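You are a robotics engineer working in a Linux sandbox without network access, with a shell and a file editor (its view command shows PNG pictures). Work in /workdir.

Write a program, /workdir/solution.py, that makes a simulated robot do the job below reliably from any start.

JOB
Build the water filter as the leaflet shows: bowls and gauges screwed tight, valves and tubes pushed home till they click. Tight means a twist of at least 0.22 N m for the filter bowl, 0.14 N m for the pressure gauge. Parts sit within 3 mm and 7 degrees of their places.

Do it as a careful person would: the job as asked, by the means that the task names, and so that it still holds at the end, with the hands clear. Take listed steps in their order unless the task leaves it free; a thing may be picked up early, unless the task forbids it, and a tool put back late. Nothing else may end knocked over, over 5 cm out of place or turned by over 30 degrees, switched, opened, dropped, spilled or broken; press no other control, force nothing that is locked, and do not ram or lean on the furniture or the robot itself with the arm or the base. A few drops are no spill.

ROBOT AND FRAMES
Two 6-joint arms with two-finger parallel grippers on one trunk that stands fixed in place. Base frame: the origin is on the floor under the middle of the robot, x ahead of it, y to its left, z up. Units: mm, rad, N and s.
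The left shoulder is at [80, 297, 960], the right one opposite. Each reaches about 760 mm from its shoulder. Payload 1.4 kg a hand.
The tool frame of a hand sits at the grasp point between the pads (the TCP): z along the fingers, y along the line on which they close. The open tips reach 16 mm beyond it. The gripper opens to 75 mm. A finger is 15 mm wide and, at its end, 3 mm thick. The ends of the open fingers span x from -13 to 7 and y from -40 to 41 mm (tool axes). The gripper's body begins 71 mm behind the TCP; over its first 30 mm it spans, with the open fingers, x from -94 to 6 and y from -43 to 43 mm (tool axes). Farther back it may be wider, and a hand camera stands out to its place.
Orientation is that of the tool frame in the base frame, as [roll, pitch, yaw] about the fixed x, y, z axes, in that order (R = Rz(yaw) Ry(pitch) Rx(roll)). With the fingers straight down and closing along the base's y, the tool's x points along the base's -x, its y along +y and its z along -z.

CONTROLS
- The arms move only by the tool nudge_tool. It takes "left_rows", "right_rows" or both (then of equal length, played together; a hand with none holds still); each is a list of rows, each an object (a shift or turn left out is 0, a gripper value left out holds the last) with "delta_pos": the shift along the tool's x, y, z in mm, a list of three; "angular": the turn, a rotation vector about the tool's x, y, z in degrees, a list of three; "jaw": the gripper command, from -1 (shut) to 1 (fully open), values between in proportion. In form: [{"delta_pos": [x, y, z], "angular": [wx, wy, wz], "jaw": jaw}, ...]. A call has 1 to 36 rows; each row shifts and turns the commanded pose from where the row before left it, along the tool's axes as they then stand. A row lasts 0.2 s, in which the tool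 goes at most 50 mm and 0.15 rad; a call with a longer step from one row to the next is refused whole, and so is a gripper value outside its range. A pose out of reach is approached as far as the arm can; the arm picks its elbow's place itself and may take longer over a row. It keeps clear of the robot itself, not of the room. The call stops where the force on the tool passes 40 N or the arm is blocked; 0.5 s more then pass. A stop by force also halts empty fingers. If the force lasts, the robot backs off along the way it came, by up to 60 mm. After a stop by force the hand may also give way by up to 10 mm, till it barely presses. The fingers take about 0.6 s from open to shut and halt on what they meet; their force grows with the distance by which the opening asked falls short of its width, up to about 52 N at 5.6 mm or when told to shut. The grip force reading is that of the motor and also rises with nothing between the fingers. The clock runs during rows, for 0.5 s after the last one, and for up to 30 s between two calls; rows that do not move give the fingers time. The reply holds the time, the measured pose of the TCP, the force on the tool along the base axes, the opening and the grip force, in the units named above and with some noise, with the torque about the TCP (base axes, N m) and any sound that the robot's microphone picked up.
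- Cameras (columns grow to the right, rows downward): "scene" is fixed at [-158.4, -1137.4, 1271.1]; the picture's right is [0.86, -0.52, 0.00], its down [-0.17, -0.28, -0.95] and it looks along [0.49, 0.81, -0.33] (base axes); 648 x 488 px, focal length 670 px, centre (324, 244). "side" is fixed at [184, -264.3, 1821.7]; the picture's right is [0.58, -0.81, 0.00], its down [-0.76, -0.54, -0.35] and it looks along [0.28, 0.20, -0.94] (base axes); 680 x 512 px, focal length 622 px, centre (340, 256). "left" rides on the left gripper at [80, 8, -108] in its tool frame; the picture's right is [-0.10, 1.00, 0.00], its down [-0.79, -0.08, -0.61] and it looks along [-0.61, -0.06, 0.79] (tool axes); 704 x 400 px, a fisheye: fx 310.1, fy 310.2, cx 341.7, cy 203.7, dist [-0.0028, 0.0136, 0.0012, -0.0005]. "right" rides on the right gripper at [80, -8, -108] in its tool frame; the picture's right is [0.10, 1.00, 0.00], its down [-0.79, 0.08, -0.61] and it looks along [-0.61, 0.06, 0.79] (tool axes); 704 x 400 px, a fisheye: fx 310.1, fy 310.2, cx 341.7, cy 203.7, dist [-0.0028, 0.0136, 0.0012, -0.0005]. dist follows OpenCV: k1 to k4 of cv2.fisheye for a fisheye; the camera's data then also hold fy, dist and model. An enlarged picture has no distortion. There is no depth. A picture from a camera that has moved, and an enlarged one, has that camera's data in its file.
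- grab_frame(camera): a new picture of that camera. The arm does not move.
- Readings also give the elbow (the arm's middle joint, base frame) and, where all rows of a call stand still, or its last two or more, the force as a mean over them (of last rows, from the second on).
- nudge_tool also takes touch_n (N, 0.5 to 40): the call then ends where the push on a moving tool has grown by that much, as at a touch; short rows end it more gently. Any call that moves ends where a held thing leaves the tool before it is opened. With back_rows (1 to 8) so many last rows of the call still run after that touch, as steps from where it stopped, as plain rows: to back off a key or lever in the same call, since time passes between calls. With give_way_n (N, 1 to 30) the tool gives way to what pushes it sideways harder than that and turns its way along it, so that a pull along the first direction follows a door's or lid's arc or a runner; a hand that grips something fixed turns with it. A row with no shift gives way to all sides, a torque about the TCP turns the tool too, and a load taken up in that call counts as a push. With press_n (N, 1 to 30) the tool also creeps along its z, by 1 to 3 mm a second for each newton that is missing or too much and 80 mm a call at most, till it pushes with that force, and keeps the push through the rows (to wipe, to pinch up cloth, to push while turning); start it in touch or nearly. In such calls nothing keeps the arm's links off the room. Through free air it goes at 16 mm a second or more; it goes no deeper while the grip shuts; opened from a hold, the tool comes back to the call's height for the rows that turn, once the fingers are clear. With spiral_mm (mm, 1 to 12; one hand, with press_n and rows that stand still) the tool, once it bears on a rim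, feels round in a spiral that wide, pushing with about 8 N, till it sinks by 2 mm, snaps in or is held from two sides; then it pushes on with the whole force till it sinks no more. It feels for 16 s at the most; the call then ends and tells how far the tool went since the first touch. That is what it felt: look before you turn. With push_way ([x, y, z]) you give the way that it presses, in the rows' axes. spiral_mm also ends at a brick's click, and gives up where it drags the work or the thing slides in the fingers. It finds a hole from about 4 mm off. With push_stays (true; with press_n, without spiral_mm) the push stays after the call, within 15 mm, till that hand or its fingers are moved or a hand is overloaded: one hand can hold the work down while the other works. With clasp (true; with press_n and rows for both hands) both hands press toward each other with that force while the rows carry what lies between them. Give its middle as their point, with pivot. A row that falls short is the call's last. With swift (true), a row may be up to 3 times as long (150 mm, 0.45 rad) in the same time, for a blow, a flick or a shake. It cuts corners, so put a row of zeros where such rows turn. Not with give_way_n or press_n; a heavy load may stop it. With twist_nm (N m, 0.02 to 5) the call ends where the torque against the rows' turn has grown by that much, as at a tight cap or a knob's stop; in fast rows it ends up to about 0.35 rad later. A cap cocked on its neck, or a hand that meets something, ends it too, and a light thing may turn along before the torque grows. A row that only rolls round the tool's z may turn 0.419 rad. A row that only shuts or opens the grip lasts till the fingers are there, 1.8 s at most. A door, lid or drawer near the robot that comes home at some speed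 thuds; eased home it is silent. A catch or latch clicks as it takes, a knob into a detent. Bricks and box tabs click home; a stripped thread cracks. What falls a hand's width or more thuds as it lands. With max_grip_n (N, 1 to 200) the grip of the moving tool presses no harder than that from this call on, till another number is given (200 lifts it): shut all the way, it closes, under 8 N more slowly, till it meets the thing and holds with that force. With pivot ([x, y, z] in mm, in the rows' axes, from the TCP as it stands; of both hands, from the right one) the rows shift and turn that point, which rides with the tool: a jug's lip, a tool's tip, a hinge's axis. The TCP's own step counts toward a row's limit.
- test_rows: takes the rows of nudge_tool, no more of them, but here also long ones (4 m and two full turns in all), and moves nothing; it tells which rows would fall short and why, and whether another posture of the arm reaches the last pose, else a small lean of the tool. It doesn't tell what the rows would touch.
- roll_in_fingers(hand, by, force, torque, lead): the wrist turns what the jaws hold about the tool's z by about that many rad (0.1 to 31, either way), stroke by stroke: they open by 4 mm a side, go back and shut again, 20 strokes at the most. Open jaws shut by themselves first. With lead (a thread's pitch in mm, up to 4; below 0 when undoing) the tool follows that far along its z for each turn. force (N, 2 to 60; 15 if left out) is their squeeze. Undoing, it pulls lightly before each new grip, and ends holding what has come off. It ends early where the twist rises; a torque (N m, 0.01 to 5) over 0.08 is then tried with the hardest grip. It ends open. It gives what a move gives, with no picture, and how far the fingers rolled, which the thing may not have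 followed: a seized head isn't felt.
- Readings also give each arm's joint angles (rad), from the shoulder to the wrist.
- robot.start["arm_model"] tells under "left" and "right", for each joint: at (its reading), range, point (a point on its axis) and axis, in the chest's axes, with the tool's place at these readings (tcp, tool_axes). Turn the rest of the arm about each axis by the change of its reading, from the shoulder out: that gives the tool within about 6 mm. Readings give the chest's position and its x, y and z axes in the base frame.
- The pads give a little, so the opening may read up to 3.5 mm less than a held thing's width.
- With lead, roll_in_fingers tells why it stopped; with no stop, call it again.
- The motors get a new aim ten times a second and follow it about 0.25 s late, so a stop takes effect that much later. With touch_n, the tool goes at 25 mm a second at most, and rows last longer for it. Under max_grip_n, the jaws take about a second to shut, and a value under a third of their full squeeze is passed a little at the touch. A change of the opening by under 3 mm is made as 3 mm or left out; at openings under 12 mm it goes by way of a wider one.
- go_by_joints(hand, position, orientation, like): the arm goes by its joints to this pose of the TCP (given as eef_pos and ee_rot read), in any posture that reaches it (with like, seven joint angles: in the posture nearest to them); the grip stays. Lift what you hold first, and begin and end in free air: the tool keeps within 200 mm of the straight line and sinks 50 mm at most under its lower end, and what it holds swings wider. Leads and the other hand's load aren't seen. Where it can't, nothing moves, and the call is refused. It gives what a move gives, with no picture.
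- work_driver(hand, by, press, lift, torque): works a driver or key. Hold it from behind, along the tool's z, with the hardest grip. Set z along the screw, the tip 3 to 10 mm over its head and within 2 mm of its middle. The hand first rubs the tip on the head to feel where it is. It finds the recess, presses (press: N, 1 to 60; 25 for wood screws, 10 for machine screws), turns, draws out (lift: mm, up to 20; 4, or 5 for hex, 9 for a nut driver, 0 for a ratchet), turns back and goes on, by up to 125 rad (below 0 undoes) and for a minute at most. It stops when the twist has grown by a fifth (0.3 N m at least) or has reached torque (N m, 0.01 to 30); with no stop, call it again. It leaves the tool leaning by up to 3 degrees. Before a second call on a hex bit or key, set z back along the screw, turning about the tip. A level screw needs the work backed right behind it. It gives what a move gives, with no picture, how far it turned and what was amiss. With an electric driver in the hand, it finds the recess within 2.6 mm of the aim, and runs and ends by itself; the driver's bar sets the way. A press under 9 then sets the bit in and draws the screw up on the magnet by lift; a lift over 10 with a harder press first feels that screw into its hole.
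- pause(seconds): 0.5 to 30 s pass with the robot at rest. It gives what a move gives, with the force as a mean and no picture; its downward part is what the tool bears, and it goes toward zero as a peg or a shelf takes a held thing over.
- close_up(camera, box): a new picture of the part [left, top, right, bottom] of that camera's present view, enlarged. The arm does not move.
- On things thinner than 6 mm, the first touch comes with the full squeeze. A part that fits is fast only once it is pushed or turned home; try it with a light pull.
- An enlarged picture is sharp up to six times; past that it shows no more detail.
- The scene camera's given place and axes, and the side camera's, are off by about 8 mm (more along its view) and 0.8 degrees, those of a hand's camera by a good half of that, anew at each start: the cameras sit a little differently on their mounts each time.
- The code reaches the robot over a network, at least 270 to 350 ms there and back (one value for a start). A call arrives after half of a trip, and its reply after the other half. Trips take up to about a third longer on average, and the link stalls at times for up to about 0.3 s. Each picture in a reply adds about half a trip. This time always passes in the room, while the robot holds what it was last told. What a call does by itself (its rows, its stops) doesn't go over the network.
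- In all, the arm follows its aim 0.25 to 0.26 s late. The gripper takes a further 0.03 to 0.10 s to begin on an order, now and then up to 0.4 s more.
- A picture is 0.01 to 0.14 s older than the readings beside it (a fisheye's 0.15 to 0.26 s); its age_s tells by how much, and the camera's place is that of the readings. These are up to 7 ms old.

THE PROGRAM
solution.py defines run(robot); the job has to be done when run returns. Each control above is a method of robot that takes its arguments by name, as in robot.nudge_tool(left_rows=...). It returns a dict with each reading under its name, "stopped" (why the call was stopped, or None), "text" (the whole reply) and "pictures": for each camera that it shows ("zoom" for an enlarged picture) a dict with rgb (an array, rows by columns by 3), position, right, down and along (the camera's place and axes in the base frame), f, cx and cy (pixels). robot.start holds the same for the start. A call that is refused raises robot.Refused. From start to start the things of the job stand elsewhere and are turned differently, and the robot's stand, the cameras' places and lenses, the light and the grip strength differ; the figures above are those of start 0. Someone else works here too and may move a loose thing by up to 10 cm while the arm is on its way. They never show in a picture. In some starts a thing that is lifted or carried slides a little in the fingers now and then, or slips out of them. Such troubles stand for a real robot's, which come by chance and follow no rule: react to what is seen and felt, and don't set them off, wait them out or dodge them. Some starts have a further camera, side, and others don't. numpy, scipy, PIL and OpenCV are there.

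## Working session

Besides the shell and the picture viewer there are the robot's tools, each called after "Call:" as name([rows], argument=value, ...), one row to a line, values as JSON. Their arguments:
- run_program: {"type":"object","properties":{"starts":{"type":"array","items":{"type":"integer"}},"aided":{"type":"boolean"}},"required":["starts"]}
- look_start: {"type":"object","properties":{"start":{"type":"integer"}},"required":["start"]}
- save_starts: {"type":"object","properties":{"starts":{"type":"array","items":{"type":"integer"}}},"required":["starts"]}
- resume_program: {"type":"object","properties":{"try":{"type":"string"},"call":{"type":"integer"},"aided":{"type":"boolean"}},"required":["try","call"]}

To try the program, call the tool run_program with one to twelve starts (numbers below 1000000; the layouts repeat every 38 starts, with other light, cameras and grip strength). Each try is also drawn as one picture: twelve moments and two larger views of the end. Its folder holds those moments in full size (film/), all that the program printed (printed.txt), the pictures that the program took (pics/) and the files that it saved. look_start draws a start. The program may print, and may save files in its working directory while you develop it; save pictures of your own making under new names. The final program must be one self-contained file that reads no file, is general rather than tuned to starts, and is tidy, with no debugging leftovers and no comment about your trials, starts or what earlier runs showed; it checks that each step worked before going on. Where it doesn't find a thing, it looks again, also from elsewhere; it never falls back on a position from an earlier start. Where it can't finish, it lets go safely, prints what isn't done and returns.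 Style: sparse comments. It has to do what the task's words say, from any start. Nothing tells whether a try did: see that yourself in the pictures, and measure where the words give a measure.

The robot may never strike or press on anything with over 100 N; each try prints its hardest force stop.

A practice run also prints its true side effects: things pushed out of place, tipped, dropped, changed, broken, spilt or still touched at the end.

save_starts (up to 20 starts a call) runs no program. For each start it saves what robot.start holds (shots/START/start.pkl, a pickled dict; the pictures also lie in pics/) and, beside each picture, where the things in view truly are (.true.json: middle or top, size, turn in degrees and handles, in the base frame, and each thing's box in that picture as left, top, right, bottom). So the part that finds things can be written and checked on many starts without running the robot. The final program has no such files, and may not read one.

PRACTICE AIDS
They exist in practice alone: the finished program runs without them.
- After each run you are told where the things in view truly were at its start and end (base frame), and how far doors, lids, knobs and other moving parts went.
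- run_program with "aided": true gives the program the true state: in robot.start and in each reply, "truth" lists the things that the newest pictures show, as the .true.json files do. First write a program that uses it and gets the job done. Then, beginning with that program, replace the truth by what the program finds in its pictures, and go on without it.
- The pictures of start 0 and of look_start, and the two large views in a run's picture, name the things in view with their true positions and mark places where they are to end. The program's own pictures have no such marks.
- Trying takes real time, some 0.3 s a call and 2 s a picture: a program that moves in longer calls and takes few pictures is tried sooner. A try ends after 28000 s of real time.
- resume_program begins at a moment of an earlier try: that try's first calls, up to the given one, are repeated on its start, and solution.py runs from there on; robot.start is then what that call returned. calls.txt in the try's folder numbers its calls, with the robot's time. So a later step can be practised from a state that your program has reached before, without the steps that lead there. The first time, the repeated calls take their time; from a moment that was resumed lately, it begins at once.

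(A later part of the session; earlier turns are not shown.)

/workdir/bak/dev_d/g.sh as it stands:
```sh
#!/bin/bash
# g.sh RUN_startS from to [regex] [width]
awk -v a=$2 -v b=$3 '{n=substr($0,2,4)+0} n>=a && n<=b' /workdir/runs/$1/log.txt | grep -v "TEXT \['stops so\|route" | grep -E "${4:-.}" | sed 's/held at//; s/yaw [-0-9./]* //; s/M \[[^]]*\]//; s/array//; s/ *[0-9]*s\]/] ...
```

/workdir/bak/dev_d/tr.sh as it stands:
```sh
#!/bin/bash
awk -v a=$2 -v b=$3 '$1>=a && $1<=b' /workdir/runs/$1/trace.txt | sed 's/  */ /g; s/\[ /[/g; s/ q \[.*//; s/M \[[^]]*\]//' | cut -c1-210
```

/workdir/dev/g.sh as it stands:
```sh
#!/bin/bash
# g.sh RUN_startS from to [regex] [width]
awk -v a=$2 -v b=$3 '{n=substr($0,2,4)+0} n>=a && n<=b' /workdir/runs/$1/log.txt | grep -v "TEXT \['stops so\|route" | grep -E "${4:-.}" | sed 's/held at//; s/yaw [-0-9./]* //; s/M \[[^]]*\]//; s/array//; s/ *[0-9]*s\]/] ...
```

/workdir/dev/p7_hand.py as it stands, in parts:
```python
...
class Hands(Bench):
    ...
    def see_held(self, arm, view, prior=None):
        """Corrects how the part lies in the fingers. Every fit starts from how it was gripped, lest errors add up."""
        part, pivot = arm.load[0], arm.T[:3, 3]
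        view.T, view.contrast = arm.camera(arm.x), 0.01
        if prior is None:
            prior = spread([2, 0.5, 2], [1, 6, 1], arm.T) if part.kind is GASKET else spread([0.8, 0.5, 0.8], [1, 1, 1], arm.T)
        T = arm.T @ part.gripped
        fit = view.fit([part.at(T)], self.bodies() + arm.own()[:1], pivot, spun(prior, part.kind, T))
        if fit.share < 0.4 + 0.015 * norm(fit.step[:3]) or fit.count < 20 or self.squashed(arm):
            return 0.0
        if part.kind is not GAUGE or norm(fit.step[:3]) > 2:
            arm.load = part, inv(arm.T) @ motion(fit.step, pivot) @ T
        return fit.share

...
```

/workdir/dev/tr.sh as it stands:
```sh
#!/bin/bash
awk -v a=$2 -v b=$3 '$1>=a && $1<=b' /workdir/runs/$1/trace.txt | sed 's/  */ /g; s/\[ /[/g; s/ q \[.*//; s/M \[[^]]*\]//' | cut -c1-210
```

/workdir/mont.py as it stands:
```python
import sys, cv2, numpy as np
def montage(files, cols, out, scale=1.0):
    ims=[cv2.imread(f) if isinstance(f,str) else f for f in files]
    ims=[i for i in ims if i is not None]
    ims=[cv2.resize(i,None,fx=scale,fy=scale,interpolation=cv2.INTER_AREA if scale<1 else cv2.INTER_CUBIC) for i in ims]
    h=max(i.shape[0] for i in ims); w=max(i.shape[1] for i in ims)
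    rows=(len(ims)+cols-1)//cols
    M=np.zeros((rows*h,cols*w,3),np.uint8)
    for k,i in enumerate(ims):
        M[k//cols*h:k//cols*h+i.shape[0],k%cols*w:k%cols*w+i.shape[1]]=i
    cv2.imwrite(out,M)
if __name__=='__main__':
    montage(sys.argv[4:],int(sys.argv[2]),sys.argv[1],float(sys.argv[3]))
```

```bash
cd /workdir/dev; ./g.sh 055_start79 440 700 . 170 | head -90; ls /workdir/runs/055_start79 | head -50
```

```text
[ 444] grip F [-5.1 -2.3 0.6] gap 33.0 grip 25.6
[ 445] twist 0.13 F [ 1.9 -0.1 5.6] gap 33.0 grip 26.7
[ 452] grip F [ 4.5 -0.8 3.5] gap 33.0 grip 25.2
[ 453] twist 0.15 F [-5.2 -4.7 0.5] gap 33.0 grip 24.6
[ 461] grip F [-8.7 -3.3 -0.2] gap 33.0 grip 25.6
[ 462] twist 0.13 F [-3.7 -4.3 -1.1] gap 33.0 grip 25.8
[ 467] grip F [-6.3 -1.5 0.5] gap 33.0 grip 26.8
[ 468] twist 0.13 F [-4.6 -3.3 0. ] gap 33.0 grip 25.8
[ 475] grip F [2. 0.4 1.7] gap 33.0 grip 25.1
[ 476] twist 0.15 F [-4.4 -3.1 -1.3] gap 33.0 grip 25.1
[ 481] grip F [-6. -1.8 -0.2] gap 32.6 grip 25.6
[ 482] twist 0.08 F [-0.3 -0.8 4. ] gap 32.6 grip 24.7
[ 487] grip F [3.1 1. 0.8] gap 33.0 grip 25.4
[ 488] twist 0.66 F [-4.8 -5.3 -0.4] gap 32.6 grip 24.3
[ 496] grip F [5.5 1.6 5.2] gap 33.0 grip 26.2
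[ 497] twist 0.49 F [4.2 1.7 6.8] gap 32.6 grip 24.6
[ 501] check bowl True [0. 0. 0. 0. 0. 0.] TRUE [ 8. -80. 100.] tilt 0 want [ 8.5 -80. 99.5]
[ 501] plan bowl at [ 69. -380. 27.] c3.6 right h124 t70 15 seat 0.5s
[ 503] see inlet tube True (([ -71.3, -365.1, 40.8]), 'err [ 1.7 -0.1 -0.2] tilt 0.4/0')
[ 503] see outlet tube False 
[ 503] see bowl True (([ 70.3, -378.5, 26.7]), 'err [ 2.4 -0.4 -0.4] tilt 91.1/91')
[ 506] see bowl True (([ 70.9, -378.4, 26.8]), 'err [ 3. -0.4 -0.2] tilt 90.5/91')
[ 507] see bowl True (([ 70.9, -378.4, 26.8]), 'err [ 2.9 -0.4 -0.2] tilt 90.4/91')
[ 512] grip F [ 4.9 -3.9 0.4] gap 33.0 grip 52.9
[ 514] see_held 0.8347826086956521 [ 65.4 -315. 53.6] lean [ 2.8 -57.2] err [ 2.6 -1.4 1.8] tilt 91.6/92
[ 514] see_held 0.8468468468468469 [ 65.3 -315. 53.7] lean [ 3. -57.2] err [ 2.6 -1.4 1.8] tilt 91.8/92
[ 515] STOP nudge_tool stopped in row 6 (right hand): the held thing left the tool
[ 515] TROUBLE Trouble the bowl slipped out of the fingers
[ 516] NUDGED filter bowl [ 272. -432. 27.] by [-4. 0. 0.] tilt 91
[ 521] see bowl True (([ 270.7, -433.4, 26.8]), 'err [ 2.6 -2.3 -0.2] tilt 91.3/91')
[ 521] plan bowl at [-152. -457. 27.] c6.1 right h64 t-60 195 rest [-125. -280. 0.] 1 1.9s
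[ 523] see inlet tube True (([ -70.6, -365.6, 40.8]), 'err [ 2.4 -0.6 -0.2] tilt 0.3/0')
[ 523] see outlet tube False 
[ 523] see bowl True (([-152.2, -456.8, 27.6]), 'err [ 1. -2.3 0.6] tilt 90.2/91')
[ 525] see bowl True (([-152.3, -457.4, 28.4]), 'err [ 0.9 -2.8 1.4] tilt 90.2/91')
[ 526] see bowl True (([-152.6, -457. , 28.3]), 'err [ 0.6 -2.4 1.3] tilt 90.1/91')
[ 532] grip F [-3.6 1.1 1. ] gap 50.2 grip 52.6
[ 534] see_held 0.9349112426035503 [-102.9 -495.7 57.9] lean [-45.9 34.3] err [ 1.3 -3.7 2.1] tilt 89.9/90
[ 536] see_held 0.7639751552795031 [-126.5 -283.2 24.1] lean [0.5 1.8] err [ 0. -1.2 0.6] tilt 1.8/2
[ 536] see_held 0.7639751552795031 [-126.5 -283.2 24.1] lean [0.5 1.8] err [ 0. -1.2 0.6] tilt 1.8/2
[ 539] lower to -3.0 got [ 2. -0.2 0.4] F [-2.6 1.7 3.7] gap 50.2 grip 53.2
[ 542] put bowl [-122.9 -280.2 62.6]
[ 542] plan bowl at [-123. -280. 63.] c2.9 right h124 t40 0 seat 1.0s
[ 544] see outlet valve True (([-143.5, -187.4, 9. ]), 'err [1.9 1.2 1. ] tilt 89.6/90')
[ 544] see inlet tube True (([ -73.8, -366.1, 40.7]), 'err [-0.8 -1.1 -0.3] tilt 0.3/0')
[ 544] see outlet tube False 
[ 544] see bowl True (([-123.8, -278.5, 63. ]), 'err [ 0.2 -1.5 -0.1] tilt 0.6/0')
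[ 546] see bowl True (([-123.3, -279.4, 63. ]), 'err [ 0.7 -2.4 -0.1] tilt 0.6/0')
[ 548] see bowl True (([-123.1, -278.9, 63.3]), 'err [ 0.9 -1.9 0.2] tilt 0.7/0')
[ 552] grip F [ 0.8 -1.6 4.5] gap 33.0 grip 52.7
[ 554] see_held 0.675 [-125.6 -277.3 27.2] lean [ 0.5 -0.7] err [ 1. -1.2 0.7] tilt 0.9/1
[ 554] see_held 0.6708074534161491 [-125.6 -277.3 27.2] lean [ 0.5 -0.7] err [ 1. -1.2 0.7] tilt 0.9/1
[ 556] see_held 0.7098765432098766 [ 4.3 -0.1 150.2] lean [ 0.8 -0. ] err [ 2.2 -3.1 -0.3] tilt 0.8/2
[ 556] see_held 0.7160493827160493 [ 4.3 -0.1 150.2] lean [0.8 0. ] err [ 2.2 -3.1 -0.3] tilt 0.8/2
[ 559] see_held 0.7857142857142857 [ 9.2 2.3 141.6] lean [-0. -0.2] err [ 1.2 -1. 0.1] tilt 0.2/1
[ 562] see_held 0.7446808510638298 [ 9. 1.9 58.4] lean [-0.1 -0.2] err [-0.1 -0.4 -0.1] tilt 0.2/0
[ 563] peck [-1. -0.3 1.6 0. 0.1 -0.1] el 1.44 F [0.9 2.6 7.9] gap 33.0 grip 52.9
[ 565] see_held 0.7094594594594594 [ 8.7 0.1 44.9] lean [-0.4 -0.3] err [ 0.3 -0.3 0.4] tilt 0.5/0
[ 565] entered bowl 10 calls
[ 566] lower to 7.7 got [ 0.2 -0. 8.9] F [-1.8 -0.7 2.4] gap 33.0 grip 53.3
[ 569] wrench right z [ 0.06 0.64 -0.77] span 105 0.3s
[ 576] grip F [-4.4 -2.8 1.9] gap 33.0 grip 25.1
[ 577] twist 0.17 F [-5. -6.4 2.4] gap 33.0 grip 25.8
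[ 584] grip F [5.9 1. 3.8] gap 32.6 grip 24.6
[ 585] twist 0.14 F [-3.7 -6.3 -0.4] gap 32.6 grip 24.5
[ 590] grip F [5.7 1.3 4.1] gap 33.0 grip 25.7
[ 591] twist 0.10 F [-3.4 -3. 2.8] gap 33.0 grip 25.0
[ 598] grip F [-10.6 -3.8 -0.7] gap 32.6 grip 25.0
[ 599] twist 0.15 F [-3.9 -5.9 -0.9] gap 33.0 grip 26.7
[ 606] grip F [ 0.3 -1.3 0.2] gap 33.0 grip 25.5
[ 607] twist 0.10 F [-0.6 -3.9 -0.6] gap 33.0 grip 25.6
[ 613] grip F [-9.4 -4. 0.6] gap 33.0 grip 26.1
[ 614] twist 0.13 F [-1. -4.4 -0.6] gap 33.0 grip 26.6
[ 619] grip F [-3. -0.3 1.3] gap 33.0 grip 26.1
[ 620] twist 0.15 F [-4.5 -5.4 1.3] gap 33.0 grip 25.9
[ 627] grip F [-7.3 -3.2 0.4] gap 33.0 grip 26.2
[ 628] twist 0.17 F [-3.4 -4.8 1.1] gap 33.0 grip 26.2
[ 633] grip F [-5.7 -2.7 0.2] gap 33.0 grip 25.3
[ 634] twist 0.16 F [-4.5 -5.9 0.4] gap 33.0 grip 24.8
[ 642] grip F [-9.5 -4.1 -0.1] gap 33.0 grip 25.3
[ 643] twist 0.17 F [-4.3 -5.1 3.9] gap 33.0 grip 25.7
[ 648] grip F [6.3 2.3 4. ] gap 33.0 grip 25.9
[ 649] twist 0.09 F [-4.5 -5.5 0.3] gap 33.0 grip 25.4
[ 654] grip F [-9.3 -1.6 0.1] gap 33.0 grip 25.6
[ 655] twist 0.36 F [-2.5 -6.2 1.3] gap 32.6 grip 24.1
[ 660] grip F [6.6 3.2 4. ] gap 33.0 grip 25.7
[ 661] twist 0.49 F [-3.2 -6.8 0.2] gap 33.0 grip 26.6
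[ 668] grip F [6.4 2.6 4.3] gap 33.0 grip 31.2
[ 669] twist 0.39 F [ 4.4 -1.2 -0.5] gap 33.0 grip 30.4
[ 674] grip F [-8.5 -2.4 -0.5] gap 33.0 grip 31.4
calls.txt
film
film.png
log.txt
pics
printed.txt
rec
solution.py
state0060.pkl
state0072.pkl
state0085.pkl
state0098.pkl
state0111.pkl
state0123.pkl
state0137.pkl
state0152.pkl
state0163.pkl
state0176.pkl
state0190.pkl
state0206.pkl
state0218.pkl
state0240.pkl
state0255.pkl
state0271.pkl
state0278.pkl
state0287.pkl
state0297.pkl
state0300.pkl
state0374.pkl
state0394.pkl
state0501.pkl
state0515.pkl
state0518.pkl
state0542.pkl
state0555.pkl
state0679.pkl
state0681.pkl
trace.txt
```

```bash
cd /workdir/dev; ./g.sh 055_start81 830 1100 . 170 | head -90; ls /workdir/runs/055_start81 | head -50
```

```text
[ 832] grip F [-1.3 0.6 4. ] gap 39.0 grip 16.2
[ 833] twist 0.11 F [-5.9 -1.3 5.7] gap 39.0 grip 15.7
[ 838] grip F [1.8 0.2 0.1] gap 39.0 grip 15.8
[ 839] twist 0.13 F [-6.7 -3.7 1.7] gap 39.0 grip 16.5
[ 844] grip F [ 5.8 -1.3 -0.1] gap 39.2 grip 16.3
[ 845] twist 0.11 F [-4.5 -3.2 1.3] gap 39.2 grip 16.6
[ 850] grip F [1.9 0.6 0.7] gap 38.8 grip 15.4
[ 851] twist 0.30 F [-4. -6.3 3.1] gap 39.0 grip 16.6
[ 856] grip F [ 0.9 -0.6 0.2] gap 39.3 grip 15.6
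[ 857] twist 0.26 F [-4.5 -5.2 1.2] gap 39.0 grip 16.0
[ 864] grip F [-3.5 0.9 3.2] gap 39.3 grip 15.7
[ 865] twist 0.01 F [ 5.6 -2.1 2.3] gap 39.0 grip 15.7
[ 870] grip F [ 5.7 -1.1 -0.2] gap 39.2 grip 18.2
[ 871] twist 0.29 F [-4.8 -7. 0.5] gap 39.0 grip 16.8
[ 875] check gauge True [0. 0. 0. 0. 0. 0.] TRUE [ 29. 148. 47.] tilt 0 want [ 29.2 148. 47. ]
[ 875] plan gauge at [-14. 451. 14.] c5.8 left h26 t40 0 rest [-133. -230. 0.] 1 0.9s
[ 877] see inlet valve True (([-107.7, 353.3, 8.8]), 'err [-1. 2.2 1.9] tilt 89.7/90')
[ 877] see gauge True (([-14.5, 452. , 14.2]), 'err [-1.5 -0. -1.3] tilt 0.8/0')
[ 879] see gauge True (([-14.6, 452.4, 15.2]), 'err [-1.5 0.4 -0.3] tilt 1.0/0')
[ 881] see gauge True (([-13.9, 451.9, 15.1]), 'err [-0.8 -0.1 -0.4] tilt 0.8/0')
[ 887] grip F [-5. -1.6 2.2] gap 38.7 grip 52.8
[ 889] see_held 0.6794871794871795 [-18. 450.3 24.3] lean [1.8 0.5] err [-0.5 -0.6 0.3] tilt 1.8/1
[ 889] see_held 0.6698717948717948 [-18. 450.3 24.3] lean [1.8 0.5] err [-0.5 -0.6 0.3] tilt 1.8/1
[ 890] STOP nudge_tool stopped in row 8 (left hand): the held thing left the tool
[ 890] TROUBLE Trouble the gauge slipped out of the fingers
[ 911] see gauge True (([102.9, 407.1, 18. ]), 'err [-0.1 -0.9 -0.5] tilt 179.8/180')
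[ 911] TROUBLE Trouble no gauge can be taken
[ 913] ABORT
[ 913] TROUBLE Abort 
calls.txt
film
film.png
log.txt
pics
printed.txt
rec
solution.py
state0061.pkl
state0078.pkl
state0093.pkl
state0105.pkl
state0124.pkl
state0129.pkl
state0134.pkl
state0136.pkl
state0154.pkl
state0166.pkl
state0180.pkl
state0194.pkl
state0207.pkl
state0219.pkl
state0232.pkl
state0244.pkl
state0257.pkl
state0270.pkl
state0284.pkl
state0399.pkl
state0415.pkl
state0521.pkl
state0535.pkl
state0671.pkl
state0688.pkl
state0875.pkl
state0890.pkl
state0892.pkl
state0911.pkl
state0913.pkl
trace.txt
```

```bash
cd /workdir/dev; ./tr.sh 055_start79 512 517; ./tr.sh 055_start81 886 893; grep -h "slipped\|has slid" /workdir/runs/055*/log.txt | grep TROUBLE | wc -l; for d in /workdir/runs/05[3-5]_*; do echo $d $(grep "TROUBLE.*\(slipped\|has slid\)" $d/log.txt | sed 's/ *[0-9]*s\] TROUBLE Trouble the//; s/out of the fingers//; s/in the fingers//' | tr '\n' ' '); done
```

```text
512 r grip<take<place 2 at [70.7 -443.7 33.5] moved [0. 0. 0. 0. 0. 0.] short [1.1 -1.3 -1.2 -0.4 0. -0.4] F [4.9 -3.9 0.4]  gap 33.0 grip 52.9 room 20.6
513 r follow<line<lift 7 at [68.3 -442.2 57.1] moved [-2.4 1.5 23.6 0.5 1. -0. ] short [1.3 -0.9 6.6 -0.3 -0.6 0. ] F [0.5 -0.7 -3.2]  gap 33.0 grip 53.3 room 25.0
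515 r follow<travel<bring 37 at [91.7 -479.1 159.2] moved [23.4 -36.9 102.1 -17.3 -8.3 0.8] short [-90.3 559.5 115.5 -66.7 -36.2 43. ] F [0.5 -0.6 -1.4]  gap 0.0 grip 36.2 room 25.0
516 l relax<back_off<withdraw 2 at [-284. 481.7 363.3] moved [-1.7 -0.8 -1. -0.4 0.4 0.5] short [1.7 0.8 1.1 0.4 -0.4 -0.5] F [-1.2 -2.9 -3.6]  gap 48.0 grip 0.0 room 25.0
517 r relax<back_off<withdraw 2 at [91.8 -479.1 159.3] moved [0.1 -0. 0.1 0. -0.1 0. ] short [-0. 0.2 -0.1 -0. 0.1 0. ] F [-4.6 2.8 -1. ]  gap 13.1 grip 0.0 room 25.0
886 l grip<take<place 1 at [-17.8 451.8 32.3] moved [0.2 -0. -0. -0. 0. -0. ] short [1.5 1.5 0.4 0.1 -0.4 0.5] F [-6.5 -1.8 1.6]  gap 38.7 grip 52.9 room 25.0
887 l grip<take<place 2 at [-17.8 451.8 32.3] moved [0. 0. 0. 0. 0. 0.] short [1.6 1.3 0.4 0.1 -0.4 0.5] F [-5. -1.6 2.2]  gap 38.7 grip 52.8 room 25.0
888 l follow<line<lift 7 at [-21.2 450.4 57. ] moved [-3.4 -1.4 24.7 -0.4 0.9 -0.1] short [2.3 0.5 5.3 0.3 -0.5 0. ] F [-0.6 0. -3.9]  gap 38.7 grip 53.1 room 25.0
890 l follow<travel<bring 36 at [56.1 303.1 106.1] moved [77.3 -147.3 49.1 -3.5 -7.1 -13.6] short [-190.6 -526.6 -45.3 6.9 3. -46.2] F [0.6 0.3 -0.2]  gap 0.0 grip 38.5 room 25.0
891 l relax<back_off<withdraw 2 at [56.1 303.1 106. ] moved [0. 0.1 -0.1 0. 0. -0. ] short [-0. -0.1 0.2 -0. -0.1 -0. ] F [0.5 -0.9 -0.4]  gap 13.0 grip 0.1 room 25.0
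892 r relax<back_off<withdraw 2 at [-331.3 -493.5 366.5] moved [-1. 2.2 -0.6 0.4 0.3 0.8] short [0.8 -2.5 0.6 -0.4 -0.3 -0.9] F [-2.5 0.3 -2. ]  gap 49.2 grip 0.0 room 25.0
893 l follow<travel<face 12 at [-6.6 250.8 223.3] moved [-62.8 -52.3 117.3 39.4 18.3 -28.5] short [-0.7 1.7 1.9 0.8 0.2 -0.4] F [-1.6 1.2 -2.9]  gap 13.0 grip 0.0 room 25.0
10
/workdir/runs/053_start41
/workdir/runs/054_start38 [ 104 gasket slipped
/workdir/runs/054_start41
/workdir/runs/055_start44 [ 80 gasket slipped [ 154 gasket slipped [ 180 gasket slipped [ 204 gasket slipped
/workdir/runs/055_start46
/workdir/runs/055_start76 [ 76 gasket slipped
/workdir/runs/055_start77
/workdir/runs/055_start78 [ 596 gauge has slid
/workdir/runs/055_start79 [ 515 bowl slipped
/workdir/runs/055_start80 [ 143 gasket slipped
/workdir/runs/055_start81 [ 890 gauge slipped
/workdir/runs/055_start83 [ 235 gasket slipped
/workdir/runs/055_start85
```

View /workdir/runs/055_start81/film.png

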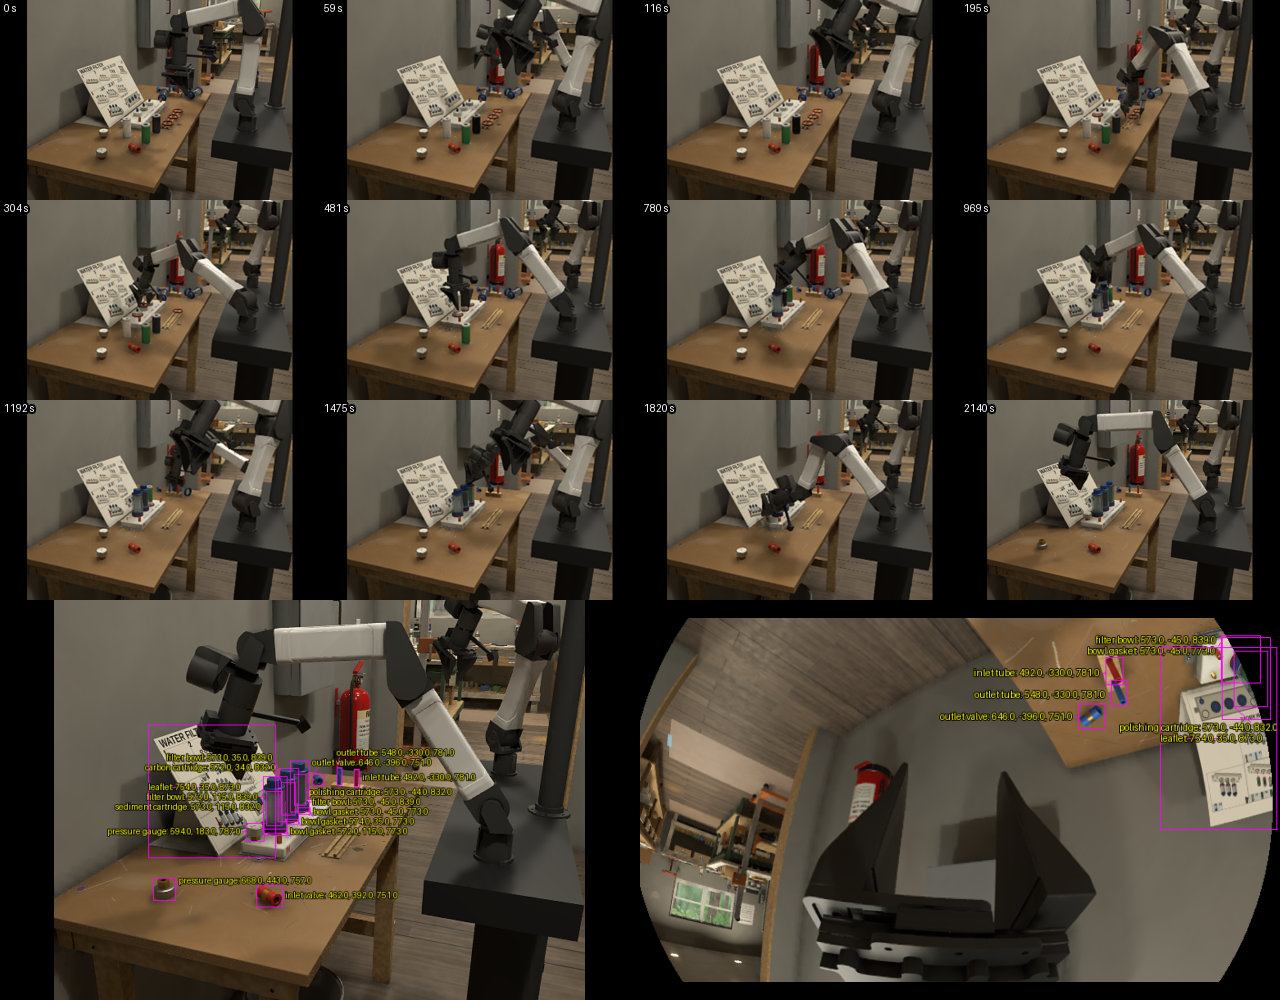

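```bash
cd /workdir/dev; ./g.sh 055_start76 1316 1386 "check|TROUBLE|twist|see |plan|wrench" 170; echo; ./g.sh 055_start44 1140 1180 "check|TROUBLE|twist|see |plan|wrench" 170; echo; ./g.sh 055_start83 738 760 "check|TROUBLE|twist|STOP|plan|wrench" 200; ./tr.sh 055_start83 742 746
```

```text
[1324] check gauge False [-0.9 2.4 4.5 0.1 -2. 0. ] TRUE [ 29. -148. 47.] tilt 0 want [ 29.2 -148. 47. ]
[1324] TROUBLE Trouble the gauge is not in its seat
[1327] check gauge True [0. 0. 3.2 0. 0. 0. ] TRUE [ 29. -148. 47.] tilt 0 want [ 29.2 -148. 47. ]
[1327] wrench right z [ 0.38 0.82 -0.42] span 45 0.4s
[1335] twist 0.30 F [ 3. -0.7 0.4] gap 39.0 grip 18.3
[1341] twist 0.27 F [6.7 1.3 0. ] gap 39.0 grip 18.1
[1351] check gauge False None TRUE [ 29. -148. 47.] tilt 0 want [ 29.2 -148. 47. ]
[1351] TROUBLE Trouble the gauge is not in its seat
[1356] check gauge True [0. 0. 0. 0. 0. 0.] TRUE [ 29. -148. 47.] tilt 0 want [ 29.2 -148. 47. ]
[1356] wrench right z [ 0.3 0.81 -0.5 ] span 45 0.5s
[1364] twist 0.37 F [8.4 0.6 0.9] gap 39.5 grip 17.9
[1372] twist 0.31 F [ 6.9 -1. 0.1] gap 39.2 grip 18.9
[1378] check gauge True [0. 0. 0. 0. 0. 0.] TRUE [ 29. -148. 47.] tilt 0 want [ 29.2 -148. 47. ]
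[1378] plan inlet valve at [ 19. 300. 8.] c10.4 left h8 t110 120 rest [-142. 441. 13.] 0 2.4s
[1381] see inlet valve True (([ 20.6, 302.1, 8.2]), 'err [3.1 3.3 1.3] tilt 90.0/90')
[1383] see inlet valve True (([ 7.3, 295.6, 8.3]), 'err [2.8 2.4 1.3] tilt 89.9/90')
[1383] TROUBLE Trouble the inlet valve is not as it was
[1385] plan outlet valve at [ -85. -456. 9.] c10.5 right h8 t250 300 rest [-118. -259. 13.] 0 2.5s

[1140] twist 0.27 F [ 2.8 -1.7 1.8] gap 38.9 grip 18.4
[1150] check gauge False [-2.1 2.7 5.2 0.4 0.9 0. ] TRUE [ 29. -148. 47.] tilt 0 want [ 29.2 -148. 47. ]
[1150] TROUBLE Trouble the gauge is not in its seat
[1155] check gauge True [0. 0. 5. 0. 0. 0.] TRUE [ 29. -148. 47.] tilt 0 want [ 29.2 -148. 47. ]
[1155] wrench right z [ 0.38 0.82 -0.42] span 45 0.4s
[1164] twist 0.34 F [ 2.8 -2.7 0.5] gap 38.9 grip 19.2
[1170] twist 0.30 F [ 3.8 -2. 0.9] gap 38.8 grip 23.2
[1176] check gauge True [0. 0. 0. 0. 0. 0.] TRUE [ 29. -148. 47.] tilt 0 want [ 29.2 -148. 47. ]
[1176] plan inlet valve at [-26. 320. 8.] c6.1 left h42 t-40 300 rest [-60. 270. 0.] 1 1.1s
[1179] see inlet valve True (([-25.2, 321.8, 8.1]), 'err [-1.5 4.4 1.1] tilt 89.6/90')

[ 743] STOP nudge_tool stopped in row 20 (right hand): the held thing left the tool
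[ 743] twist 0.03 F [-3.1 -0.8 1.6] gap 0.0 grip 0.4
[ 745] TROUBLE Trouble the hand was stopped while turning the bowl
[ 749] check bowl True [0. 0. 0. 0. 0. 0.] TRUE [ 8. -80. 99.] tilt 0 want [ 8.5 -80. 99.5]
[ 749] wrench right z [ 0.5 0.71 -0.5 ] span 105 0.2s
[ 757] twist 0.42 F [-1.4 -7. 2.9] gap 33.1 grip 23.9
742 r grip<stroke<tighten 2 at [6.6 -83.9 163. ] moved [0. 0. 0. 0. 0. 0.] short [0.8 0.2 -0.2 0.1 0. -0.3] F [-0.3 -0.4 -1.2]  gap 33.1 grip 24.6 room 12.2
743 r stroke<tighten<fill 21 at [-14.9 -62. 158.4] moved [-21.5 21.9 -4.6 -2.3 6.2 -101.5] short [13. -14.6 -0.4 -2.8 -2.9 -3. ] F [-3.1 -0.8 1.6]  gap 0.0 grip 0.4 room 11.0
744 r relax<stroke<tighten 2 at [-15. -61.7 158.6] moved [-0.1 0.2 0.2 0.1 0.1 0.1] short [0.1 -0.2 -0.1 -0.1 -0.1 -0.1] F [-2.8 0.1 1.2]  gap 0.0 grip 0.2 room 11.3
745 r relax<stroke<tighten 2 at [-15.2 -62.2 158.7] moved [-0.2 -0.4 0.1 -0. 0. -0.1] short [-0. 1.3 -0.2 -0. -0. 0.2] F [1.8 1.8 1.3]  gap 49.4 grip 0.0 room 13.7
746 l relax<back_off<withdraw 2 at [-338.9 571.7 362.7] moved [-2.2 -0.6 -1. -0.3 0.4 0.6] short [2.2 0.6 1. 0.3 -0.4 -0.6] F [0. -1.2 0. ]  gap 46.7 grip 0.1 room 25.0
```

```bash
cd /workdir/dev; for a in "76 488 500" "83 974 990" "85 1156 1170" "44 578 590"; do set -- $a; echo == $1; ./g.sh 055_start$1 $2 $3 . 150; done
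```

```text
== 76
[ 489] check bowl True [0. 0. 0. 0. 0. 0.] TRUE [ 8. 80. 100.] tilt 0 want [ 8.5 80. 99.5]
[ 489] plan bowl at [ 195. -317. 27.] c7.9 right h8 t140 337 rest [-147. 265. 27.] 0 0.8s
[ 492] see bowl True (([ 198.2, -319.2, 26.8]), 'err [ 2.8 -2.5 -0.3] tilt 91.6/91')
[ 494] see bowl False 
[ 494] TROUBLE Trouble the bowl is not as it was
== 83
[ 975] check gauge True [0. 0. 0. 0. 0. 0.] TRUE [ 29. 148. 47.] tilt 0 want [ 29.2 148. 47. ]
[ 975] plan gauge at [-238. 337. 21.] c3.1 right h26 t50 60 seat 0.5s
[ 978] see gauge True (([-241.9, 334.4, 21.2]), 'err [ 0.1 -1.6 5.7] tilt 1.4/0')
[ 981] see gauge False 
[ 981] TROUBLE Trouble the gauge is not as it was
[ 987] see gauge True (([-193.3, 259.1, 16.1]), 'err [ 0.7 -1.8 0.6] tilt 1.3/0')
[ 987] plan gauge at [-193. 259. 16.] c3.1 right h26 t50 45 seat 0.6s
[ 990] see inlet valve True (([-143.6, 167.6, 9. ]), 'err [1.9 3. 2. ] tilt 89.5/90')
[ 990] see gauge True (([-193.4, 261.1, 16.2]), 'err [0.5 0.1 0.7] tilt 1.2/0')
== 85
[1158] put outlet valve [-99.2 -72. 24.5]
[1158] plan outlet valve at [-99. -72. 24.] c3.5 right h42 t25 45 seat 1.0s
[1161] see outlet valve True (([-99. , -72.3, 24.5]), 'err [ 0.1 -5.4 0. ] tilt 0.1/0')
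[1163] see outlet valve False 
[1163] TROUBLE Trouble the outlet valve is not as it was
[1168] see outlet valve True (([-110.3, -144.5, 24.7]), 'err [ 0.9 -3.6 0.1] tilt 0.3/0')
[1168] plan outlet valve at [-110. -145. 25.] c3.2 right h42 t25 45 seat 0.8s
[1170] see outlet valve True (([-111.2, -144.9, 24.7]), 'err [ 0. -4. 0.1] tilt 0.3/0')
== 44
[ 578] check bowl True [0. 0. 0. 0. 0. 0.] TRUE [ 8. 0. 100.] tilt 0 want [ 8.5 0. 99.5]
[ 578] plan bowl at [ 127. -289. 27.] c5.0 right h64 t75 37 seat 0.3s
[ 580] see outlet tube True (([ -16. , -366. , 41.2]), 'err [ 1. -1. 0.2] tilt 0.3/0')
[ 580] see bowl True (([ 128.1, -290.1, 26.3]), 'err [ 1. -2. -0.7] tilt 91.4/91')
[ 582] see bowl True (([ 128.1, -288.8, 25.9]), 'err [ 1.1 -0.7 -1.1] tilt 91.3/91')
[ 583] see bowl True (([ 128.2, -288.9, 26.1]), 'err [ 1.2 -0.9 -1. ] tilt 91.2/91')
[ 587] TROUBLE Trouble the hand is held back
```

```bash
cd /workdir; ls runs/055_start76/rec | awk '$1+0>1316 && $1+0<1328' | tr '\n' ' '; ls runs/055_start44/rec | awk '$1+0>1140 && $1+0<1156' | tr '\n' ' '; cat dev/show.py; sed -n '/^class View/,$p' dev/p1_vision.py
```

```text
1318.pkl 1320.pkl 1322.pkl 1324.pkl 1327.pkl 1144.pkl 1146.pkl 1148.pkl 1150.pkl 1153.pkl 1155.pkl import sys,pickle,glob,cv2,numpy as np
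sys.path.insert(0,'/workdir')
from mont import montage
# show.py RUN cols scale ids...   (an id picks the last picture at or before that call; suffix r = raw)
def load(f):
    d=pickle.load(open(f,'rb')); d['pic']['rgb']=cv2.imdecode(d['jpg'],1)[:,:,::-1].copy(); return d
def files(run): return sorted(glob.glob(glob.glob(f'/workdir/runs/{run}*')[0]+'/rec/*.pkl'))
if __name__=='__main__':
    ims=[]
    for a in sys.argv[4:]:
        run,a=a.split(':') if ':' in a else (sys.argv[1],a)
        f=[f for f in files(run) if int(f[-8:-4])<=int(a.rstrip('r'))][-1]; d=load(f)
        im=np.clip(d['pic']['rgb']*np.float32(d['balance'])*1.15,0,255).astype(np.uint8)[:,:,::-1].copy()
        if not a.endswith('r'):
            best={}
            for x in d['fits']:
                if x[0] not in best or x[1]>best[x[0]][1] or x[0]=='manifold': best[x[0]]=x
            for k,(name,share,count,uv,ok) in enumerate(best.values()):
                for p,o in zip(uv,ok): cv2.circle(im,tuple(int(x) for x in np.round(p*16)),22,(0,255,0) if o else (255,0,255),-1,cv2.LINE_AA,4)
                cv2.putText(im,f'{name} {share:.2f} {count}',(5,55+22*k),0,0.65,(0,255,255),2)
        cv2.putText(im,f'{d["n"]} {d["hand"]}',(5,28),0,0.9,(0,255,255),2); ims.append(im)
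    montage(ims,int(sys.argv[2]),'/tmp/m.png',float(sys.argv[3]))
class View:
    """An undistorted picture and the pose of its camera."""

    def __init__(self, picture, T, balance=1.0, ground='bench'):
        self.ground, self.contrast = ground, FAINT
        self.f, self.centre, self.T = picture['f'], np.array([picture['cx'], picture['cy']]), T
        self.rgb, self.balance = cv2.GaussianBlur(picture['rgb'].astype(np.float32), (0, 0), 0.8), 1.0
        self.size = np.array(self.rgb.shape[1::-1])
        self.recolour(balance)

    def recolour(self, gains):
        self.rgb, self.balance = self.rgb * np.float32(gains), self.balance * gains
        self.tint = tint(self.rgb)

    def pixel(self, points):
        p = apply(inv(self.T), points)
        return self.centre + self.f * p[..., :2] / np.maximum(p[..., 2:], 1.0)

    def shows(self, uv, border=4):
        return np.all((uv > border) & (uv < self.size - 1 - border), -1)

    def rays(self, uv):
        d = (np.asarray(uv, float) - self.centre) / self.f
        return unit(np.concatenate([d, np.ones_like(d[..., :1])], -1) @ self.T[:3, :3].T)

    def on_level(self, uv, z):
        d = self.rays(uv)
        return self.T[:3, 3] + d * (z - self.T[2, 3]) / np.minimum(d[..., 2:], -1e-3)

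    def edges(self, bodies, others, spacing=6):
        """The bodies' visible edges: points, outward directions, their paint and the paint behind."""
        eye, rows = self.T[:3, 3], [np.zeros((0, 13))]
        for body in bodies:
            o, R = apply(inv(body.T), eye), body.T[:3, :3]
            for solid in body.solids:
                if solid.seen:
                    e = solid.outline(o, spacing * norm(o - solid.middle) / self.f)
                    rows.append(np.c_[apply(body.T, e[:, :3]), e[:, 3:6] @ R.T, e[:, 6:] @ R.T,
                                      np.tile([*solid.paint, solid.seen], (len(e), 1))])
        rows = np.vstack(rows)
        points, tangent, out, paint, seen = np.split(rows[self.shows(self.pixel(rows[:, :3]))], [3, 6, 9, 12], 1)
        far = norm(points - eye)
        side = unit(np.cross(points - eye, tangent))
        side *= np.sign(np.sum(side * out, 1))[:, None]
        beside = points + side * np.maximum(0.5, 1.5 * far / self.f)[:, None]
        rays = unit(np.vstack([beside, points - 0.002 * side]) - eye)
        depth, behind, veiled = cast(eye, rays, [*bodies, *others], self.ground)
        depth, behind, veiled = depth.reshape(2, -1), behind[:len(points)], veiled.reshape(2, -1, 1)
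        behind = np.where(veiled[0], 0.3 * behind + 0.7 * PAINT['glass'], behind)
        keep = (depth[0] > far - 4) & (depth[1] > far - 3) & ~veiled[1, :, 0] & (norm((paint - behind) * WEIGHT * seen) > self.contrast)
        return points[keep], side[keep], paint[keep], behind[keep]

    def flow(self, points, pivot):
        """Pixel motion of points for small pose changes about the pivot."""
        R = self.T[:3, :3]
        p = (points - self.T[:3, 3]) @ R
        A = (R.T[:2] - p[:, :2, None] / p[:, 2, None, None] * R.T[2]) * (self.f / p[:, 2, None, None])
        return np.concatenate([A, np.cross((points - pivot)[:, None], A)], 2)

    def match(self, uv, normal, paint, behind, width):
        inner, outer = sample(self.tint, uv - width * normal), sample(self.tint, uv + width * normal)
        return likeness(inner, outer, paint, behind) * self.shows(uv, 1)

    def search(self, bodies, others, pivot, prior):
        """A coarse pose change, found by sampling the prior and narrowing down."""
        points, side, paint, behind = self.edges(bodies, others)
        if len(points) < 10:
            return np.zeros(6)
        rng = np.random.default_rng(0)
        some = rng.permutation(len(points))[:160]
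        points, side, paint, behind = points[some], side[some], paint[some], behind[some]
        uv, J = self.pixel(points), self.flow(points, pivot)
        normal = unit(self.pixel(points + 0.1 * side) - uv)
        root = np.linalg.cholesky(prior + 1e-12 * np.eye(6))
        reach = np.sqrt(np.mean(np.sum((J @ root) ** 2, 2)))
        best, scale, count = np.zeros((1, 6)), 1.2, 2500
        while True:
            tries = np.vstack([best, best[rng.integers(len(best), size=count)]
                               + scale * rng.standard_normal((count, 6)) @ root.T])
            at = uv + (tries @ J.reshape(-1, 6).T).reshape(len(tries), -1, 2)
            score = self.match(at, normal, paint, behind, np.clip(0.4 * reach * scale, 2.5, 10)).mean(1)
            score -= 0.002 * np.sum(np.linalg.solve(root, tries.T) ** 2, 0)
            best, scale, count = tries[np.argsort(-score)[:12]], scale * 0.55, 600
            if reach * scale < 1.5:
                return best[0]

    def offsets(self, points, side, paint, behind, reach):
        """How far (pixels, outward) the picture's edges lie from the expected ones, and how alike they are."""
        uv = self.pixel(points)
        normal = unit(self.pixel(points + 0.1 * side) - uv)
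        s = np.arange(-reach - 4, reach + 4.1)
        line, along = uv[:, None] + s[:, None] * normal[:, None], normal[:, None, ::-1] * [1, -1]
        rgb = sum(sample(self.rgb, line + k * along) for k in (-1, 0, 1)) / 3
        t = tint(rgb)
        like = likeness(t[:, 1:-7], t[:, 7:-1], paint[:, None], behind[:, None])
        slope = rgb[:, 2:] - rgb[:, :-2]
        sharp = norm((t[:, 5:-3] - t[:, 3:-5]) * WEIGHT)
        k = np.argmax(like ** 2 * np.sqrt(sharp) * np.exp(-0.5 * (s[4:-4] / reach) ** 2), 1)
        i = np.arange(len(k))
        near = k[:, None] + np.arange(7)
        rise = np.einsum('nkc,nc->nk', slope[i[:, None], near], rgb[i, k + 7] - rgb[i, k + 1])
        rise = np.maximum(rise - 0.35 * rise.max(1, keepdims=True), 0) + 1e-9
        return np.sum(rise * s[near + 1], 1) / rise.sum(1), like[i, k], normal

    def agreement(self, body, others):
        """How many of the body's edge points should show, and how many do."""
        edges = self.edges([body], others, 3)
        if len(edges[0]) == 0:
            return 0, 0.0
        off, like, _ = self.offsets(*edges, 4)
        return len(off), np.sum(np.minimum(2 * like, 1) * np.exp(-off ** 2 / 6))

    def cover(self, body, others):
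        """What share of the body is in view, and how well the colours there suit it."""
        eye, u = self.T[:3, 3], np.linspace(-1, 1, 44)
        ahead = unit(body.centre - eye)
        side = unit(np.cross(ahead, self.T[:3, 1]))
        points = body.centre + body.radius * np.c_[*grid(u, u)] @ [side, np.cross(ahead, side)]
        rays, uv = unit(points - eye), self.pixel(points)
        (own, paint, glass), bare = cast(eye, rays, [body]), cast(eye, rays, [])[0]
        depth, _, veiled = cast(eye, rays, others)
        whole = (own < bare) & ~glass
        shown = whole & (own < depth + 3) & ~veiled & self.shows(uv)
        if shown.sum() < 10:
            return 0.0, 0.0
        return shown.sum() / whole.sum(), np.minimum(1.5 * closeness(sample(self.tint, uv[None, shown])[0], paint[shown]), 1).mean()

    def unexplained(self, bodies):
        """Where (0 to 1) the picture shows something else than these bodies."""
        seen = self.tint[2::4, 2::4]
        v, u = grid(*(2 + 4.0 * np.arange(n) for n in seen.shape[:2]))
        eye, rays = self.T[:3, 3], self.rays(np.c_[u, v])
        depth, paint, _ = cast(eye, rays, bodies)
        known = (depth < cast(eye, rays, [])[0]) * np.minimum(2 * closeness(seen.reshape(-1, 3), paint), 1)
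        return cv2.resize(1 - cv2.dilate(known.reshape(seen.shape[:2]), np.ones((3, 3))), tuple(self.size))

    def fit(self, bodies, others, pivot, prior):
        """The common pose change that lays the bodies' edges onto the picture's."""
        d = self.search(bodies, others, pivot, prior)
        stiff = inv(prior + 1e-12 * np.eye(6))
        for reach in (9, 6, 4, 3):
            change = motion(d, pivot)
            points, side, paint, behind = self.edges([b.at(change @ b.T) for b in bodies], others)
            if len(points) < 10:
                return Fit()
            off, like, normal = self.offsets(points, side, paint, behind, reach)
            J = np.einsum('ni,nij->nj', normal, self.flow(points, pivot + d[:3]))
            step, swell = np.zeros(6), 0.0
            for soft in np.maximum(reach * np.array([0.6, 0.4, 0.25, 0.2]), 0.7):
                w = (like > 0.25) * like / (1 + ((off - J @ step - swell) / soft) ** 2) ** 2 / 2.0
                # all edges may also seem a little swollen or shrunk
                share = w / (w.sum() + 1 / 0.3 ** 2)
                A = w[:, None] * J - np.outer(share, w @ J)
                step = np.linalg.solve(A.T @ J + stiff, A.T @ off - stiff @ d)
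                swell = share @ (off - J @ step)
            d = d + step
        good = (abs(off - J @ step - swell) < 1.3 + 0.2 * self.f / norm(points - self.T[:3, 3])) & (like > 0.35)
        return Fit(d, good.mean(), int(good.sum()), A.T @ J, (A.T @ J + stiff) @ d)
```

```bash
cd /workdir; python3 dev/show.py 055_start76 3 0.7 1318 1320 1324 055_start44:1144 055_start44:1146 055_start44:1150
```

```text
(no output)
```

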